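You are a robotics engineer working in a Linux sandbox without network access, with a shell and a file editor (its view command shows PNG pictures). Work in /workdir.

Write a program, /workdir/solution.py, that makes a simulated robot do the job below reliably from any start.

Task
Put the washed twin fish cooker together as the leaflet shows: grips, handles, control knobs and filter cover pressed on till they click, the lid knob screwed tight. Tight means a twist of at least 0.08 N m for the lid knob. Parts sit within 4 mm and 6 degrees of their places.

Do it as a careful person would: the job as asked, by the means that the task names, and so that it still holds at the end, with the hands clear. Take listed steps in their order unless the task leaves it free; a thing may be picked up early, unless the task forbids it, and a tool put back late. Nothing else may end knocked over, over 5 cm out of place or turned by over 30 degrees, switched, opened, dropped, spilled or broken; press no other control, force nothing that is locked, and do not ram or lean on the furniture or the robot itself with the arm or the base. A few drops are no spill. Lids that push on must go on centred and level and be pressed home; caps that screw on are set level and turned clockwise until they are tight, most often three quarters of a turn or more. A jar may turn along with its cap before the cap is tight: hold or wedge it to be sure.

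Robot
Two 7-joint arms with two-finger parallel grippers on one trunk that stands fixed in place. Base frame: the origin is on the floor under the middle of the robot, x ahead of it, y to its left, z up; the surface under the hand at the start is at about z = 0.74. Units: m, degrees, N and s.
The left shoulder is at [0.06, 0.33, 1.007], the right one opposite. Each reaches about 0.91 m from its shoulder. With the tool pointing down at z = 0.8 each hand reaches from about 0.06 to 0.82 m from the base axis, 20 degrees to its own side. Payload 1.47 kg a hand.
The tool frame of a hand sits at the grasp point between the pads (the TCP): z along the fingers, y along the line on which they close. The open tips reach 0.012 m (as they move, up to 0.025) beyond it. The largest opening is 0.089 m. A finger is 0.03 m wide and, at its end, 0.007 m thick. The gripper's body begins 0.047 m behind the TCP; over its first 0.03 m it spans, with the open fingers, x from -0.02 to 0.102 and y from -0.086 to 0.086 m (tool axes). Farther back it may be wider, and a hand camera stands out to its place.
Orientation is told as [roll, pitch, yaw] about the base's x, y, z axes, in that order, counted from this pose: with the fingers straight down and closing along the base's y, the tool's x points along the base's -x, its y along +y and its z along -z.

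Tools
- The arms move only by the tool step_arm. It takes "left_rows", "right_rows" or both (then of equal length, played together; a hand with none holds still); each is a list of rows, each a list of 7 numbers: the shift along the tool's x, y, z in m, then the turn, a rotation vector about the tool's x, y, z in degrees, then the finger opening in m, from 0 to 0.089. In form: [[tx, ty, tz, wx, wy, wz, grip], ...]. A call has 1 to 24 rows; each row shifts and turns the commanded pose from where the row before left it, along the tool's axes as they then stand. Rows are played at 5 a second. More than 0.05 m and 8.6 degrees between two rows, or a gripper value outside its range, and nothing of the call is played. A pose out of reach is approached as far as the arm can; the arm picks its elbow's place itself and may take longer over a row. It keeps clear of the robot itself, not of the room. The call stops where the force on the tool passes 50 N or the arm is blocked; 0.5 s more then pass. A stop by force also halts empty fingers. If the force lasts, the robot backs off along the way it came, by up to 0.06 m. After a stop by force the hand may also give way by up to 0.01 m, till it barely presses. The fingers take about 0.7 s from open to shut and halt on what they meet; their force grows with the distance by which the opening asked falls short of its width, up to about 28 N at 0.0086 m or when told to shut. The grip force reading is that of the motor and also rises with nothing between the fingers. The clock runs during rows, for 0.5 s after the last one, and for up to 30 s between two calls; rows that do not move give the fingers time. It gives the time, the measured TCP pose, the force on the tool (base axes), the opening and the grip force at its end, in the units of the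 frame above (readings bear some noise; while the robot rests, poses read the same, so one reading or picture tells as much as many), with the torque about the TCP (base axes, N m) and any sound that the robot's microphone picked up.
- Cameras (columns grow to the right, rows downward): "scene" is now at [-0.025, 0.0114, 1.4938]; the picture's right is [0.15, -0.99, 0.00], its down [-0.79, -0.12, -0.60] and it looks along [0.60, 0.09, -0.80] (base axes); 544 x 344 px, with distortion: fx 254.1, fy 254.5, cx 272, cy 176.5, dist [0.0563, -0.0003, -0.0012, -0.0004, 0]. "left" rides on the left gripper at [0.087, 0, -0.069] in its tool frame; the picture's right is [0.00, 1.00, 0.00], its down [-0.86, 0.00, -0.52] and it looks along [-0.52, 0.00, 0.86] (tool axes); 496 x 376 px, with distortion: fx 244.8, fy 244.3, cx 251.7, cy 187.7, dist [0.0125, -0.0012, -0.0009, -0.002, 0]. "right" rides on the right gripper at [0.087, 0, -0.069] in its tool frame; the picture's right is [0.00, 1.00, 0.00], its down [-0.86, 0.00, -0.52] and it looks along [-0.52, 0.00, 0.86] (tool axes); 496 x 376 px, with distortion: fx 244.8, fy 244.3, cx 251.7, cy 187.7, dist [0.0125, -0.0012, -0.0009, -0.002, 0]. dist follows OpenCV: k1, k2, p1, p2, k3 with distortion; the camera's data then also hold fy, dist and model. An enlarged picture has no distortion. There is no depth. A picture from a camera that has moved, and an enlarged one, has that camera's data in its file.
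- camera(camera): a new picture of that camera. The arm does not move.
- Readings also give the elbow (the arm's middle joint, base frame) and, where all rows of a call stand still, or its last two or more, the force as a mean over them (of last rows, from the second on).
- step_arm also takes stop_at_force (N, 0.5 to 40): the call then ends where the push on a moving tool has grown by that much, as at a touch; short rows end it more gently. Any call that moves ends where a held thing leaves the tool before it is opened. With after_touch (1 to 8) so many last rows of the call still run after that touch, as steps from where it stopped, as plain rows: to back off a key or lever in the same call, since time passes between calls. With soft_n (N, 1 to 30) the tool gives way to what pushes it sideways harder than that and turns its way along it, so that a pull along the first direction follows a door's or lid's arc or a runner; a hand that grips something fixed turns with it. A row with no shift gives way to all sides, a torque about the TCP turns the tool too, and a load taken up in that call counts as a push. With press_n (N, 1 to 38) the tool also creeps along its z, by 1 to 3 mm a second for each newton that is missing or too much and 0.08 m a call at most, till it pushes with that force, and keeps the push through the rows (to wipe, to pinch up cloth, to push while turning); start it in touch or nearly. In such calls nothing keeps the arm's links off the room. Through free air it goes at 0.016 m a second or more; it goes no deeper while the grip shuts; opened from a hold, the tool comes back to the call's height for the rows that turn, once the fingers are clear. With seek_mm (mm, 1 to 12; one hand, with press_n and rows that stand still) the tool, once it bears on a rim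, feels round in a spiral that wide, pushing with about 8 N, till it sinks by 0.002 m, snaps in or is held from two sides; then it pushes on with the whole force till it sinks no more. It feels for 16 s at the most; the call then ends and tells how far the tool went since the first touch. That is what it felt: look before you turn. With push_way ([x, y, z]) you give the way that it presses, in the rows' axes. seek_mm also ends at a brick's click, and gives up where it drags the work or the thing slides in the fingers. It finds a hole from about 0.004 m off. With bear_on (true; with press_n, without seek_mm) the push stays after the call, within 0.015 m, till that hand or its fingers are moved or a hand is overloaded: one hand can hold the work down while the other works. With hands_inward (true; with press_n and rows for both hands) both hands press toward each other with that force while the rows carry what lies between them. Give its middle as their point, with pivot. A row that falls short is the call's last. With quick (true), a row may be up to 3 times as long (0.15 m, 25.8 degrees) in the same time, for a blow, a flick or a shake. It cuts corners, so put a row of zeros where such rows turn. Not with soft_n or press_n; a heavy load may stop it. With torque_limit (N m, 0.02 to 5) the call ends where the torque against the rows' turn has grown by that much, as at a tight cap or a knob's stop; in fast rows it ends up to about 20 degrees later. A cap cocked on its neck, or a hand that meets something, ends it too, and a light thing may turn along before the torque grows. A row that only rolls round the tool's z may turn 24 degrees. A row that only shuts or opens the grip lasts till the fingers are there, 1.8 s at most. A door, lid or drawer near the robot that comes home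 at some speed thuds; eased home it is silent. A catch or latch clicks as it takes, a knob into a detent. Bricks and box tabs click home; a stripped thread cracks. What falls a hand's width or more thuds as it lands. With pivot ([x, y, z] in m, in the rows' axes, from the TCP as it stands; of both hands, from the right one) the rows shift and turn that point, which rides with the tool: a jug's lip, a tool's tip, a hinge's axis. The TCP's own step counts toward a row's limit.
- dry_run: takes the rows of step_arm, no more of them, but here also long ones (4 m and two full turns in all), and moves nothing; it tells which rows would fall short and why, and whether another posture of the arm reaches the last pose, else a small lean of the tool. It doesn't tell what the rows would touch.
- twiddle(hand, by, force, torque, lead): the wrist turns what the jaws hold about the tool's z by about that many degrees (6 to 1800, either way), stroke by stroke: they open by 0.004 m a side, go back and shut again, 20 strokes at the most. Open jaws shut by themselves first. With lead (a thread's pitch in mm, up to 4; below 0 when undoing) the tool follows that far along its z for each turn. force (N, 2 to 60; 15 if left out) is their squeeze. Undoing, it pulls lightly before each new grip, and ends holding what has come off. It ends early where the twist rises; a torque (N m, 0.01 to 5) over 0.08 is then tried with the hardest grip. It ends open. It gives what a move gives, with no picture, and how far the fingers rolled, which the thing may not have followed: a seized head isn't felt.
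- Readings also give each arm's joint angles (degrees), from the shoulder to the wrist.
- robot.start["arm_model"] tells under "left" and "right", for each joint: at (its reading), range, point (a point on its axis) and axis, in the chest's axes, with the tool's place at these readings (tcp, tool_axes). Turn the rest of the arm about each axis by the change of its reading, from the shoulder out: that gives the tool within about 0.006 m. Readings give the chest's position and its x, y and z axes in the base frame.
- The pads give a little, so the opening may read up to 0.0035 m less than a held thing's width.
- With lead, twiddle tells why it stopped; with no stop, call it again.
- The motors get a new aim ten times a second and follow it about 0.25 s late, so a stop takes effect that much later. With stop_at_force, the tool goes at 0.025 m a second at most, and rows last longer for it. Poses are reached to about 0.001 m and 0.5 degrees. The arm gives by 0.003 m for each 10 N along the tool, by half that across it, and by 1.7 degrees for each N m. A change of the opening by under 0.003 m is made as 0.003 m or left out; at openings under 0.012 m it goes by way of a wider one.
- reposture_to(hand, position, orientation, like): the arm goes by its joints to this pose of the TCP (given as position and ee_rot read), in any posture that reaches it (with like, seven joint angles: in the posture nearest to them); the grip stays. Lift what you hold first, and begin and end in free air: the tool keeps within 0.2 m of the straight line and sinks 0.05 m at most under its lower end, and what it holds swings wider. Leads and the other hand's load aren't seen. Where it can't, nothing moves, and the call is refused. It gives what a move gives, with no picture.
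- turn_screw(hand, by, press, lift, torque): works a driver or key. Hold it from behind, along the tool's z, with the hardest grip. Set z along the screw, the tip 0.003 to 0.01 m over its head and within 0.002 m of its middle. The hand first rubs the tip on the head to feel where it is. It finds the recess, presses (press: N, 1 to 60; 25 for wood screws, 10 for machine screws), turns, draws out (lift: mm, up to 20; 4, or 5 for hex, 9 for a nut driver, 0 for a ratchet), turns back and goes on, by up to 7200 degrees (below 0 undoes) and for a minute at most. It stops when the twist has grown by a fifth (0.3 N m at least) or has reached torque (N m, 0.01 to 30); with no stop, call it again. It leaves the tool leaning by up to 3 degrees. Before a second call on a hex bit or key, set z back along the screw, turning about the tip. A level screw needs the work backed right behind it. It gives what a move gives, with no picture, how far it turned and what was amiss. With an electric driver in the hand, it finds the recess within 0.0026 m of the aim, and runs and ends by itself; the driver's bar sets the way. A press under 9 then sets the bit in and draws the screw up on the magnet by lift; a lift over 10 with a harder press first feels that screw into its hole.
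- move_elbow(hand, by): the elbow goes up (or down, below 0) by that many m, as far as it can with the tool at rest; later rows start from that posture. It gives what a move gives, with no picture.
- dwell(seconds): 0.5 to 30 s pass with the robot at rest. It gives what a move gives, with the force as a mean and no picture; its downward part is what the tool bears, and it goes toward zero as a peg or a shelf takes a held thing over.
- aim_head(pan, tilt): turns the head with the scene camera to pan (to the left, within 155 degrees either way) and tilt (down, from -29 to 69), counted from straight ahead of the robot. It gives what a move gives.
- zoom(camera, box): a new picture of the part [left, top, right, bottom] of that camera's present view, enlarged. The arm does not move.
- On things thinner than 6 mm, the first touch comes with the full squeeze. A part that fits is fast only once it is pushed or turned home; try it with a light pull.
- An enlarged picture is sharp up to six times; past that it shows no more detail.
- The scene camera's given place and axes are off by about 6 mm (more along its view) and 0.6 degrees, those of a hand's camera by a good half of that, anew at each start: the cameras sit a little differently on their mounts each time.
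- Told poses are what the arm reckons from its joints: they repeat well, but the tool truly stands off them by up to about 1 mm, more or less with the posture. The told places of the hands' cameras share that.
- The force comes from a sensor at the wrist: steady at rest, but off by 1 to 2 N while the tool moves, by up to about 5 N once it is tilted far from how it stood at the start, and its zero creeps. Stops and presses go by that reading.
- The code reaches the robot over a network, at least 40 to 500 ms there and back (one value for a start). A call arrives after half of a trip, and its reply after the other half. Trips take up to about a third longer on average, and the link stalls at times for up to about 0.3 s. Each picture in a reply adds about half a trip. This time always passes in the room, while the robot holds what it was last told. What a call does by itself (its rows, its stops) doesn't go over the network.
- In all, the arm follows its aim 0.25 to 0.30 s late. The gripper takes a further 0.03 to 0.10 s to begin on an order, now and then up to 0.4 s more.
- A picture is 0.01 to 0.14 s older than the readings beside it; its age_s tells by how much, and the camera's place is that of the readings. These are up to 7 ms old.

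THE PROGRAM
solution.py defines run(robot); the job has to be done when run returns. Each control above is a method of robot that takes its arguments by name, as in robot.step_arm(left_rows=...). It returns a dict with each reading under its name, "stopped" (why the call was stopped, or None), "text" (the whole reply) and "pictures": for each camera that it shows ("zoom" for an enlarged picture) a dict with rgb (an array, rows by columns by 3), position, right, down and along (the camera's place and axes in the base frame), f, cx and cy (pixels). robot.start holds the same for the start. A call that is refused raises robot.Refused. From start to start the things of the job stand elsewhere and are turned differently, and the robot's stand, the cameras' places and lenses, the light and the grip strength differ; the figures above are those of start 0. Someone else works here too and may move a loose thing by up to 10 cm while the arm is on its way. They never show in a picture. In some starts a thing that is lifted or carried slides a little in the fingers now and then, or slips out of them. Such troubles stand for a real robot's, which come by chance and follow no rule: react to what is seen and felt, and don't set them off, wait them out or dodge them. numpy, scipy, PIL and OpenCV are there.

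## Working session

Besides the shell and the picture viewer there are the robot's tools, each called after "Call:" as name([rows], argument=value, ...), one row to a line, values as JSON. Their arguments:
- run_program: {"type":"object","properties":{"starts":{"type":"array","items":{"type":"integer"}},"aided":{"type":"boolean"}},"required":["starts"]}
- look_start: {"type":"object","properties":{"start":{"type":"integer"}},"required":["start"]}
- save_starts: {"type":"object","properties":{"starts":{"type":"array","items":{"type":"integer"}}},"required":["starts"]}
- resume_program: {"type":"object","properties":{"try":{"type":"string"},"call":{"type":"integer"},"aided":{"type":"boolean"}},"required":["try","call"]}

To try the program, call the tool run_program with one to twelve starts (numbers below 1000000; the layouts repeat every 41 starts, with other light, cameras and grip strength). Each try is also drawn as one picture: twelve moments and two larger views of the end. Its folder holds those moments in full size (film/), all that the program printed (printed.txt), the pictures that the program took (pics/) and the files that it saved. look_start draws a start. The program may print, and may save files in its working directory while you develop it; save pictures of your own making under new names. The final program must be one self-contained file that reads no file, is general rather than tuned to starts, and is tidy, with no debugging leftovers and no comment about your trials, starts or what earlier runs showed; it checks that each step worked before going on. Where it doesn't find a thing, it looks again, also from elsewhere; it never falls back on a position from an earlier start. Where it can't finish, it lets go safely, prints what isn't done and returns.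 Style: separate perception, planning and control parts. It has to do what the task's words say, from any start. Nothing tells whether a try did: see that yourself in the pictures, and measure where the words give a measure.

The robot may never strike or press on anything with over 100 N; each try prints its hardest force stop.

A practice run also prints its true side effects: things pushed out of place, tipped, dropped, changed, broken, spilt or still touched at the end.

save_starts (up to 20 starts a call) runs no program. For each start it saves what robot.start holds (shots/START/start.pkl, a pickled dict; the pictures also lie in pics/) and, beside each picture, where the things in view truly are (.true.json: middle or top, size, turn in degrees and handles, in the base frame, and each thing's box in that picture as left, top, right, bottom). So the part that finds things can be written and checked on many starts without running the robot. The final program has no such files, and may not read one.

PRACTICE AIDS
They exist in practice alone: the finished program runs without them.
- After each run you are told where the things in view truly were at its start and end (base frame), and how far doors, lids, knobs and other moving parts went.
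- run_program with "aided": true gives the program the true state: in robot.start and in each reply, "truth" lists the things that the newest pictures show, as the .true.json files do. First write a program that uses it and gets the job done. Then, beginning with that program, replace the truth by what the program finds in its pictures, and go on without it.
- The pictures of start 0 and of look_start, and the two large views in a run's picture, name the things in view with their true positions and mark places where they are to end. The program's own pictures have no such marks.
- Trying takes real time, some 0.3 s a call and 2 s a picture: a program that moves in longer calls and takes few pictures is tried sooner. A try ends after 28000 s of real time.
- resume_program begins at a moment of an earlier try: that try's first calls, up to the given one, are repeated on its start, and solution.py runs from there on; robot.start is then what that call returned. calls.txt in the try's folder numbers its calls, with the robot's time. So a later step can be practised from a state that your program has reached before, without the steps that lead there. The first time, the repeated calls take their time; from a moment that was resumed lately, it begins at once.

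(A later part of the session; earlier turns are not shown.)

```bash
cd /workdir; sed -n '1,252p;296,372p' src/c_parts.py
```

```text
TABLE_TOP, MAT_TOP = 0.740, 0.748
LID_SEAT, COVER_SEAT, LID_KNOB_SEAT = (0, 0, 93), (0, 22, 22), (0, -42, 11)
ROUND = 1e-6


def housing_shape():
    s = Shape(3)
    outer, inner = centred(240.0, 200.0, 12.0), centred(230, 190, 7)
    s.prism(outer, 16, 125, 2.0, SHINY, foot=False)
    s.walls(outer, inner, 16, 125)
    s.prism(centred(244.5, 204.5, 14.0), 6.2, 17.1, 4.0, shade=1)
    s.solid(-120, 120, -100, 100, 0, 14)
    s.block(-59.2, 59.2, 99, 155.1, 8, 94.5, 1, shade=1)
    s.tint(DARK, (-20, 0, 20), (120, 140), 94)
    for side in (-1, 1):
        s.post(side * 40.0, 132.2, 8.1, 94.5, 110, foot=False)
        s.paint(circle(1.8, side * 40.0, 132.2, 6), 115.4, 0)
        s.block(*sorted((side * 119, side * 150.7)), -59.1, 19.5, 82.1, 89.8, 0.7, crease=True)
        for y in (-45.7, 4.8):
            s.post(side * 140.8, y, 7.1, 89.8, 103.2, 0.5, foot=False, crease=True)
    holder, hollow = rectangle(119.2, 161.9, 44.1, 95.9, 4), rectangle(123.3, 159.5, 46.8, 93.6, 1.5)
    s.prism(holder, 61.4, 80.4, 1.2, shade=1)
    s.prism(hollow[::-1], 64, 80.4, 0.5, foot=False, crease=True)
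    s.walls(holder, hollow, 61.4, 80.4)
    s.solid(120, 162, 44, 96, 62, 64)
    return s


def pot_shape():
    s = Shape(4)
    flange, wall, inner = centred(245.4, 205.5), centred(225, 183.5, 7), centred(217, 177, 5)
    s.prism(flange, 98, 100)
    s.prism(inner[::-1], 0, 100, 0.5, foot=False, crease=True)
    s.walls(flange, inner, 98, 100)
    s.walls(wall, inner, 0, 98)
    s.solid(-109, 109, -89, 89, 0, 3)
    s.tint(DARK, (-60, 0, 60), (-40, 40), 3)
    return s


def heater_shape():
    s = Shape(3)
    s.block(-64.6, 64.6, 64.6, 112, 82.4, 128.2, 1.5, shade=1)
    s.solid(-64.6, 64.6, 64.6, 112, 63, 82.4)
    s.tint(DARK, (-58, -12, 12, 58), (72, 104), 128)
    for side in (-1, 1):
        s.post(side * 38, 88.2, 6, 128.2, 138, 0.8, foot=False, crease=True)
        for angle in range(-30, 211, 30):
            s.paint(rectangle(17, 22.2, -1.2, 1.2) @ turn(UP, angle)[:2, :2].T + (side * 38, 88.2), 128.2, -1)
        bends = [(21, 72, 108.5), (21, 32.4, 108.5), (21, 32.4, 10.2), (21, 2.7, 10.2), (82, 2.7, 10.2),
                 (82, -109, 10.2), (28, -109, 10.2), (28, -37, 10.2), (0, -37, 10.2)]
        s.tube(np.array(bends) * (side, 1, 1), 7.4, 10, 1)
        s.solid(side * 82 - 2, side * 82 + 2, -60, -50, 0, 8)
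    return s


def mark_shape(z, shade, *outlines):
    """Marks on a thing's top or, at height 0, holes in its underside."""
    s = Shape(0.7)
    for outline in outlines:
        s.paint(outline, z, shade, UP if z else -UP)
    return s


def grip_marks_shape():
    """The pin holes in a grip's underside, and the groove under its cap."""
    s = mark_shape(0, 1, circle(4.9, 0, -25), circle(4.9, 0, 25))
    for side in (-1, 1):
        s.line((11.5 * side, -35, 13.9), (11.5 * side, 35, 13.9), unit(np.array([side, 0, -0.05])), (side, 0, 0), 0.0, 1, True)
    return s


def knob_shape(colour):
    s = Shape(2)
    s.post(0, 0, 30, 0, 10.8, 0.5)
    s.post(0, 0, 29, 10.8, 17, 2, foot=False, crease=True)
    s.spacing = 1
    s.paint(rectangle(-1, 1, -13, -3), 17, 1)
    s.tint(colour, (-7, 7), (-5, 0, 5), 14)
    return s


def guard_shape():
    s = Shape(3)
    s.prism(centred(199.6, 139.4), 0, 3.0, 0.5)
    s.prism(centred(190.0, 129.8)[::-1], 0, 3.0, foot=False)
    s.solid(-100, 100, -70, 70, 0, 1)
    s.block(-2.0, 2.0, -30.0, 30.0, 3, 60.0, 1, foot=False)
    s.spacing = 26
    for slat in range(-8, 9):
        s.paint(centred(6.3, 129.8, 0, slat * 11.05), 2.0, 0)
    return s


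def basket_shape():
    s = Shape(3)
    rim, inner = centred(90.3, 130.1, 4), centred(86.3, 126.1, 1)
    s.prism(rim, 56, 59, 0.5)
    s.prism(inner[::-1], 56, 59, 0.5)
    s.walls(rim, inner, 0, 59)
    s.solid(-44, 44, -64, 64, 0, 2)
    s.block(-11.4, 11.4, -101.6, -63.6, 80, 83.4, 0.3)
    s.block(-11.4, 11.4, -66.6, -63.6, 59, 80, 0.3, foot=False)
    s.block(-3.9, 3.9, -94.7, -80.7, 83.4, 93.8, 1, foot=False, crease=True)
    return s


def lid_shape():
    s = Shape(3)
    half = [(35.7, -102.7), (35.7, -69.7), (70.3, -69.7), (70.3, -102.7), (122.7, -102.7), (122.7, 102.7),
            (33.5, 102.7), (33.5, 65.7)]
    s.prism(np.vstack([half, np.array(half)[::-1] * (-1, 1)]), 6.7, 10.5, 0.5)
    s.solid(-122.7, 122.7, -69.7, 65.7, 6.7, 10.5)
    s.solid(-35.7, 35.7, -102.7, -69.7, 6.7, 10.5)
    s.solid(-100, 100, -60, 60, 0, 6.7)
    for side in (-1, 1):
        s.solid(*sorted((side * 70.3, side * 122.7)), -102.7, -69.7, 6.7, 10.5)
        s.solid(*sorted((side * 33.5, side * 122.7)), 65.7, 102.7, 6.7, 10.5)
        frame = [(33, 25), (12.3, 25), (12.3, 22), (30, 22), (30, -22), (12.3, -22), (12.3, -25), (33, -25)]
        s.prism(np.array(frame) * side + (0, 22), 10.5, 28.9, 0.3, shade=1)
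        s.solid(*sorted((side * 30, side * 33)), -3, 47, 10.5, 28.9)
        for y in (-3, 44):
            s.solid(*sorted((side * 12.3, side * 33)), y, y + 3, 10.5, 28.9)
    for slot in range(6):
        s.paint(centred(3.9, 31.8, 0, (slot - 2.5) * 8.4, 22), 10.5, 1)
    s.post(0, -41.8, 5.8, 10.5, 21.7, 0.8, foot=False, crease=True)
    s.tint(GREY, (-90, -55, 55, 90), (-50, 0, 50), 10)
    return s


def cup_shape():
    s = Shape(2)
    outer, inner = centred(32.7, 42.5, 4), centred(27, 36.7, 1.5)
    s.prism(outer, 0, 40, 1.2)
    s.prism(inner[::-1], 0, 40, 1, foot=False)
    s.solid(-16, 16, -21, 21, 0, 39)
    s.tint(ORANGE, (-10, 0, 10), (-15, 0, 15), 32)
    return s


def grip_shape():
    s = Shape(2)
    s.block(-11.5, 11.5, -41.7, 41.7, 0, 14, 0.3, shade=1)
    s.block(-11.5, 11.5, -41.7, 41.7, 14, 23.4, 3, shade=1, foot=False)
    s.tint(DARK, (-5, 5), (-34, -17, 0, 17, 34), 18)
    return s


def handle_shape():
    s = Shape(2)
    s.block(-11.7, 11.7, 30.6, 60.2, 0, 17.7, 1.2, shade=1)
    s.block(-10.8, 10.8, -59, 30.6, 1.2, 16.4, 3)
    s.tint(DARK, (-5, 5), (38, 45, 52), 14)
    s.tint(RED, (-4, 4), (-50, -33, -15, 2, 20), 13)
    return s


def filter_shape(colour):
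    s = Shape(2)
    s.block(-28.4, 28.4, -20.3, 20.3, 0, 8.8, 0.8, shade=1 if colour == DARK else 0)
    s.tint(colour, (-22, -8, 8, 22), (-14, 0, 14), 8)
    return s


def cover_shape():
    s = Shape(2)
    s.block(-36.8, 36.8, -28.8, 28.8, 0, 12, 1, shade=1)
    for slot in range(7):
        s.paint(centred(4.3, 38.3, 0, (slot - 3) * 8.7), 12, -1)
    s.tint(DARK, (-28, -10, 10, 28), (-24, 24), 11)
    return s


def lid_knob_shape():
    s = Shape(1.5)
    s.post(0, 0, 33.4, 15.2, 28.2, 2, shade=1)
    s.post(0, 0, 17.5, 0, 15.2, 0.5, shade=1)
    s.prism(circle(2.8, count=12)[::-1], 0, 5, shade=-1, crease=True)
    s.tint(DARK, (-9, 0, 9), (-9, 0, 9), 21.5)
    return s


def finished_lid_shape():
    s = lid_shape()
    s.include(cover_shape(), pose(np.array(COVER_SEAT) * MM))
    s.include(lid_knob_shape(), pose(np.array(LID_KNOB_SEAT) * MM))
    return s


def fingers_shape():
    """The wide open fingers in the tool's frame."""
    s = Shape(1.5)
    for side in (-1, 1):
        s.block(-14.7, 14.7, *sorted((side * 44.5, side * 52.2)), -23, 11.4, shade=1, foot=False)
        s.solid(-16, 16, *sorted((side * 47, side * 58)), -30, -4)
    return s


def slab_shape(width, depth, thickness, colour):
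    s = Shape(8)
    s.prism(centred(width, depth), 0, thickness, foot=False)
    s.solid(-width / 2, width / 2, -depth / 2, depth / 2, 0, thickness)
    xs, ys = np.linspace(12 - width / 2, width / 2 - 12, 12), np.linspace(12 - depth / 2, depth / 2 - 12, 12)
    s.tint(colour, xs, ys[[0, -1]], thickness)
    s.tint(colour, xs[[0, -1]], ys, thickness)
    return s


def block_shape(*boxes):
    s = Shape(8)
    for box in boxes:
        s.solid(*box)
    return s


@dataclass(frozen=True)
class Pinch:
    """Two opposite faces for the pads, in mm. At yaw 0 they face along the thing's y, at roll 90 along its z.

    A slanted pinch holds a heavy thing by its flange, with the outer fingertip as a prop under it.
    """
    centre: tuple
    yaw: float
    width: float
    length: float
    height: float
    slant: float = 0.0
    roll: float = 0.0

    def offset(self, other):
        """How far it lies from another pinch, or from that one's mirror image if they are slanted."""
        return np.abs(self.centre) - np.abs(other.centre) if self.slant else np.subtract(self.centre, other.centre)


def round_pinches(z, diameter, height):
    return [Pinch((0, 0, z), yaw, diameter, 4, height) for yaw in range(0, 180, 30)]


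def box_pinches(z, width, depth, height):
    """Across the middle of a box both ways, and near the ends of its long sides."""
    ends = [(side * (width / 2 - 12), 0, 0, depth) for side in (-1, 1) if width > 50]
    ends += [(0, side * (depth / 2 - 12), 90, width) for side in (-1, 1) if depth > 50]
    return ([Pinch((0, 0, z), 0, depth, min(width, 30), height), Pinch((0, 0, z), 90, width, min(depth, 30), height)]
            + [Pinch((x, y, z), yaw, across, 24, height) for x, y, yaw, across in ends])


def tumbled(roll, pitch):
    return turn((0, 1, 0), pitch) @ turn((1, 0, 0), roll)


LEAFLET = Kind("leaflet", slab_shape(420, 297, 2, LIGHT), 360, rests=(60,), floors=(TABLE_TOP,), yaws=(-130, -50), fixed=True)
WALL = Kind("wall", block_shape((-1500, 1500, -1000, -750, -710, 1500), (400, 650, -1000, 1500, -710, 1500)), 360)
UNSEEN = Kind("unseen things", block_shape((-400, 400, -750, 750, 30, 210), (220, 400, -750, 750, 210, 300)), 360)
FINGERS = Kind("fingers", fingers_shape(), 360)
GRIP_MARKS = Kind("pin holes and groove", grip_marks_shape(), 180)
SHAFT_HOLE = Kind("shaft hole", mark_shape(0, 1, circle(4.4)), ROUND)
SOCKET = Kind("socket", mark_shape(0, 1, centred(9.8, 16.2, 0, 0, 45.3)), 360)
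SLOTS = Kind("slots", mark_shape(12, -1, *[centred(4.3, 38.3, 0, x) for x in (-17.4, 0, 17.4)]), 180)
MOUTH = Kind("mouth", mark_shape(40, 0, centred(27.6, 37.3)), 180)
STAND = Kind("heater stand", block_shape((-68, 68, 61, 115, 0, 64)), 360)
HOUSING = Kind("housing", housing_shape(), 360, floors=(TABLE_TOP,))
POT = Kind("pot", pot_shape(), 180, [Pinch((x, y, 81.4), yaw, 14, 30, 14, -25)
                                     for x, y, yaw in ((0, 87.3, 0), (0, -87.3, 180), (107.3, 0, -90), (-107.3, 0, 90))])
HEATER = Kind("heater", heater_shape(), 360, [Pinch((0, 88, 113), 0, 48, 30, 30)], tumbles=((-38, 0),), stand=STAND)
LID = Kind("lid", lid_shape(), 360, [Pinch((0, 22, 20), 90, 66, 30, 18)])
FINISHED_LID = Kind("finished lid", finished_lid_shape(), 360, [Pinch((0, 22, 28), 90, 74, 30, 12), Pinch((0, 22, 28), 0, 58, 30, 12)])
GUARD = Kind("guard", guard_shape(), 180, [Pinch((0, 0, 47), 90, 4, 30, 24)])
BASKET = Kind("basket", basket_shape(), 360, [Pinch((0, -61, 73), 90, 24, 30, 20)], 2)
HANDLE = Kind("handle", handle_shape(), 360,
              [Pinch((0, 45, 9), 90, 24, 30, 18), Pinch((0, 8, 9), 90, 22, 30, 16), Pinch((0, -30, 9), 90, 22, 30, 16),
               Pinch((0, -30, 9), 90, 15.5, 30, 22, roll=90)], 2, tumbles=((0, 90), (0, -90), (180, 0)), mark=SOCKET)
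GRIP = Kind("side grip", grip_shape(), 180, box_pinches(12, 24, 84, 24) + [Pinch((0, y, 12), 90, 24, 24, 23, roll=90) for y in (-30, 30)],
            2, tumbles=((0, 90), (180, 0)), twins=((0, 90), (0, 180), (0, 270)), mark=GRIP_MARKS)
COVER = Kind("filter cover", cover_shape(), 180, box_pinches(6, 74, 58, 12), tumbles=((180, 0),), mark=SLOTS)
CUP = Kind("drip cup", cup_shape(), 180, box_pinches(31, 33, 43, 18) + box_pinches(9, 33, 43, 18),
           tumbles=((90, 0), (0, 90), (180, 0)), twins=((90, 0), (180, 0), (270, 0)), mark=MOUTH)
GREASE_FILTER = Kind("grease filter", filter_shape(LIGHT), 180, box_pinches(5.5, 57, 41, 7))
CHARCOAL_FILTER = Kind("charcoal filter", filter_shape(DARK), 180, box_pinches(5.5, 57, 41, 7))
RED_KNOB, WHITE_KNOB = (Kind(name, knob_shape(colour), 360, round_pinches(8.5, 30, 17), tumbles=((90, 0), (180, 0)),
                             mark=SHAFT_HOLE, pointer=True) for name, colour in (("red knob", RED), ("white knob", LIGHT)))
LID_KNOB = Kind("lid knob", lid_knob_shape(), ROUND, round_pinches(21.5, 34, 13) + round_pinches(7.5, 18, 15),
                rests=(0, 180, 62))
PARTS = [HOUSING, POT, HEATER, LID, GUARD, BASKET, HANDLE, COVER, GRIP, CUP, CHARCOAL_FILTER, GREASE_FILTER,
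         RED_KNOB, WHITE_KNOB, LID_KNOB]

LIDS = (LID, FINISHED_LID)
BULKY, FLOATING = (POT, HEATER, GUARD, BASKET, *LIDS), (POT, GUARD, BASKET, *LIDS)
RESTS, CLICKS, SCREWS = "rests", "clicks", "screws"


@dataclass(frozen=True)
class Step:
    """One part and its seat in the frame of its base, in mm.

    At entry over the seat it meets pins or a rim. Where the fingers can't follow, it is let go at drop over the seat.
    """
    part: Kind
    base: Kind
    seat: tuple
    entry: float
    joint: str = RESTS
    which: int = 0
    drop: float = 0.0

    @property
    def hover(self):
        return (self.entry - self.drop + 10) * MM


STEPS = [
    Step(CUP, HOUSING, (141.5, 70, 64), 16),
    Step(GRIP, HOUSING, (-140, -20, 90), 13, CLICKS),
    Step(GRIP, HOUSING, (140, -20, 90), 13, CLICKS),
    Step(POT, HOUSING, (0, 0, 28), 30),
    Step(HEATER, HOUSING, (0, 44, 32), 20),
    Step(RED_KNOB, HEATER, (-38, 88, 128), 10, CLICKS),
    Step(WHITE_KNOB, HEATER, (38, 88, 128), 10, CLICKS),
    Step(GUARD, HOUSING, (0, -5, 46), 5),
    Step(BASKET, HOUSING, (-53, -10, 49), 5),
    Step(BASKET, HOUSING, (53, -10, 49), 5),
    Step(HANDLE, BASKET, (0, -133, 83), 11, CLICKS, 0),
    Step(HANDLE, BASKET, (0, -133, 83), 11, CLICKS, 1),
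    Step(LID, POT, LID_SEAT, 7),
    Step(GREASE_FILTER, LID, (0, 22, 10.6), 18.3, drop=17),
    Step(CHARCOAL_FILTER, LID, (0, 22, 19.6), 9.3, drop=8),
    Step(LID_KNOB, LID, LID_KNOB_SEAT, 11, SCREWS),
    Step(COVER, LID, COVER_SEAT, 7, CLICKS),
```

```bash
cd /workdir/src; awk 'length>120 {print substr(FILENAME,1,1) ":" FNR ": " $0}' *.py; cat ../build.py
```

```text
a:158:         """The height of what stands within the margin of points that are seen from above. What hangs higher is left out."""
a:161:             local, level = (points[..., :2] - self.centres[i, :2]) @ self.axes[i, :2], np.linalg.norm(self.axes[i, :2], axis=0)
c:71:         s.line((11.5 * side, -35, 13.9), (11.5 * side, 35, 13.9), unit(np.array([side, 0, -0.05])), (side, 0, 0), 0.0, 1, True)
c:294: WIDE_MAT = Kind("wide mat", slab_shape(370, 450, 8, LIGHT), 180, count=2, floors=(TABLE_TOP,), yaws=(-15, 15), fixed=True)
c:296: LEAFLET = Kind("leaflet", slab_shape(420, 297, 2, LIGHT), 360, rests=(60,), floors=(TABLE_TOP,), yaws=(-130, -50), fixed=True)
c:308:                                      for x, y, yaw in ((0, 87.3, 0), (0, -87.3, 180), (107.3, 0, -90), (-107.3, 0, 90))])
c:311: FINISHED_LID = Kind("finished lid", finished_lid_shape(), 360, [Pinch((0, 22, 28), 90, 74, 30, 12), Pinch((0, 22, 28), 0, 58, 30, 12)])
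c:317: GRIP = Kind("side grip", grip_shape(), 180, box_pinches(12, 24, 84, 24) + [Pinch((0, y, 12), 90, 24, 24, 23, roll=90) for y in (-30, 30)],
c:325:                              mark=SHAFT_HOLE, pointer=True) for name, colour in (("red knob", RED), ("white knob", LIGHT)))
d:212:     A key is a camera, or a thing that moves with what is fixed to it. Returns the share of each thing's edges that was found.
e:28:         layers = np.dstack([2.5 * edges.real, 2.5 * edges.imag, colour_classes(view.rgb, view.white), np.ones_like(weight)])
e:38:             total = total + cv2.warpPerspective(features, warp, self.shape[::-1], flags=cv2.INTER_LINEAR | cv2.WARP_INVERSE_MAP)
e:66:         return [(best[tuple(peak)], flat(*(self.low + peak * self.cell), floor, best_yaw[tuple(peak)]) @ rest) for peak in peaks]
e:174:         return Space([(thing.boxes, thing.pose) for thing in self.parts + self.fixtures if not thing.borne_by([without])])
e:184:         return min(np.cumprod(room[1:] > min(room[0], 0) - 0.2 * MM).sum() * MM, max(thing.lowest(place) - TABLE_TOP, 0))
e:264:             groups += [[(tuple(angle * side), MAT_TOP) for side in sides for angle in angles] for angles in ((8, 16), (25, 35))]
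e:266:             matches = [match for attitude, floor in group for match in chart.matches(kind, resting(kind, *attitude), floor)[:20]]
e:301:         turns = [turn((*axis, 0), lean) @ turn(UP, spin) for axis in circle(1, count=8) for lean in (12, 30) for spin in (-10, 10)]
e:315:         return self.orient(thing, views, fit_best(thing, guesses + [(thing.pose, sliding, NARROW, 0)], views, self.parts))
e:321:             scores = [mark_evidence(Thing(thing.kind.mark, place), views, others) + 0.02 * place[2, 2] for place in places]
e:359:         """Turns a knob that shows its pointer the right way round. Returns the share of its edges that is then found."""
e:394:         fit_best(table, [(place, doubt(25, 0.3, 0.05, 2), (20, 14, 10, 7, 5, 4, 3), 0) for place in places], views, self.parts)
e:403:         chart = Chart([view for view in views if view.whole], low, np.maximum(high, low + 0.1), 3 * MM if span > 0.2 else 2 * MM)
e:409:             unlike = max(ramp(gap(twin, before)[0], 0.01, 0.03), fallen * ramp(abs(tilt_of(twin) - tilt_of(before)), 15, 45))
e:429:             guesses += [(guess, doubt(4, *play, 2), WIDE, 0.08 if guess is place else 0.15) for guess in (place, *beside(place))]
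e:439:         guesses = [(thing.pose @ pose((0, y * MM, 0)), doubt(1.5, 0.1, 0.03, 0.4), NARROW, 0.05 * bool(y)) for y in range(-14, 15, 2)]
e:465:         guesses = [(gripped, firm, NARROW, 0), (load.pose, firm, NARROW, 0.1)] + [(place, loose, WIDE, 0.2) for place in places]
g:24:         return np.minimum(result, self.space.clearance(tools @ self.load[1], self.load[0], enough)) if self.load else result
g:30:         """The room that is left if the elbow strays: where the upper arm stands upright, rows may take it either way."""
g:175:         steps = (self._chain(joints, [(between(start, shifted(start, distance * unit(way)), 0.01), self._margin_at(start))])
g:217:                 for bite in [(7 - 15 * abs(sine)) / cosine] if pinch.slant else np.arange(-12, max(ahead.max() + 2, 7), 2):
g:221:                         found.append(Grasp(tool @ pose((0, 0, bite * MM - tip_reach(width))), width, cost, pinch, askew))
g:234:         gaps = [giving.clearance([take.hold for take in group], gripper_boxes(width + play), 4 * MM) for play in (0, 0.012)]
g:277:                          for x, y, low in ((0.06, 0.06, -0.4), (0.115, 0.045, -0.1), (0.088, 0.088, -0.1), (0.045, 0.115, -0.1))])
g:300:         return Space([(thing.boxes + self.berth(hand, thing) / 2, thing.pose) for thing in self.scene.parts + self.scene.fixtures
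g:368:         """The best way for the assembling hand to grip one of the mounted things, as (thing, hold, opening), or None."""
g:372:             costs, openings = self.rate(self.hands[0], thing, thing.pose, grasps, holds=[grasp.seated for grasp in grasps])
g:395:         """A transfer by the assembling hand from where the thing lies to its seat. A choosy one shuns awkward grasps."""
g:397:         picks = {grasp: (cost, opening) for cost, grasp, opening in self.picks(hand, thing, list({way[1]: 0 for way in seatings}))}
g:400:         for (cost, grasp, place), detours in [(way, False) for way in ways] + [(way, True) for way in ways[:2] if not choosy]:
g:426:                  + sum(3 * ramp(np.linalg.norm(places[:, :2, 3] - shoulder, axis=1), 0.58, 0.75) for shoulder in reaches))
g:453:         return self.staging(hand, thing, picks, np.eye(4), onward[:30], lambda: self.direct(thing, step, seatings, True))
g:462:         onward = [grasp for grasp in grasps_of(thing.kind) if grasp.hold[2, 2] < -0.75 and (rest @ grasp.hold)[2, 2] < -0.7]
g:489:         """How the thing can slide on what it lies on, as (heading, length, place), first to where it is open all round."""
g:491:         floor = max(around.tops(thing.middle[None], 0, thing.bottom + 4 * MM)[0].clip(None, thing.bottom + 8 * MM), TABLE_TOP)
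h:60:         return pose(self.read("position"), Rotation.from_euler("xyz", self.read("ee_rot"), degrees=True).as_matrix()) @ DOWN
h:123:         if not divisible or (np.linalg.norm(middle[:3, 3] - ends.mean(0)) < 0.15 and middle[2, 3] > ends[:, 2].min() - 0.03):
h:126:                                          orientation=roll_pitch_yaw((goal @ DOWN)[:3, :3]), like=posture.tolist())["stopped"]
h:177:         return View(picture, self.camera, self.pose, [(gripper_boxes(self.width)[:9] + np.array([[-2], [2]]) * MM, self.pose)])
i:91:         for shift, rise, lean in ((0, 0, 28), (0.05 * aside, 0, 28), (0, 0.06, 28), (0.1 * aside, 0, 28), (0.04 * aside, 0.12, 28),
i:100:         """A whole view straight down from a point and one that is enlarged to the points, if the camera can get there."""
i:137:         """Adds views of the housing from all round, fits the cameras along with the parts, and seeks doubtful ones anew."""
i:297:                 plan = self.planner.standing(hand, lid, picks, LID_BACK_ON, self.planner.seatings(lid, LID_BACK_ON, seat))
i:365:         """Finds the cooker and a loose thing anew. A bulky one comes first, since it may lie on the cooker and hide it."""
i:577:         """Shifts the parts that lie loose in the cooker to the middles of their seats, as far as they can be gripped."""
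"""python3 build.py [dev [key=value ...] | final]"""
import sys, dev
src=dev.source()
if len(sys.argv)>1 and sys.argv[1]=='dev':
    opts=dict(a.split('=') for a in sys.argv[2:])
    src+=f"\n\nOPTS={opts!r}\n"+open('/workdir/devhooks.py').read()
open('/workdir/solution.py','w').write(src)
compile(src,'solution.py','exec'); print(len(src.split('\n')),'lines')
```

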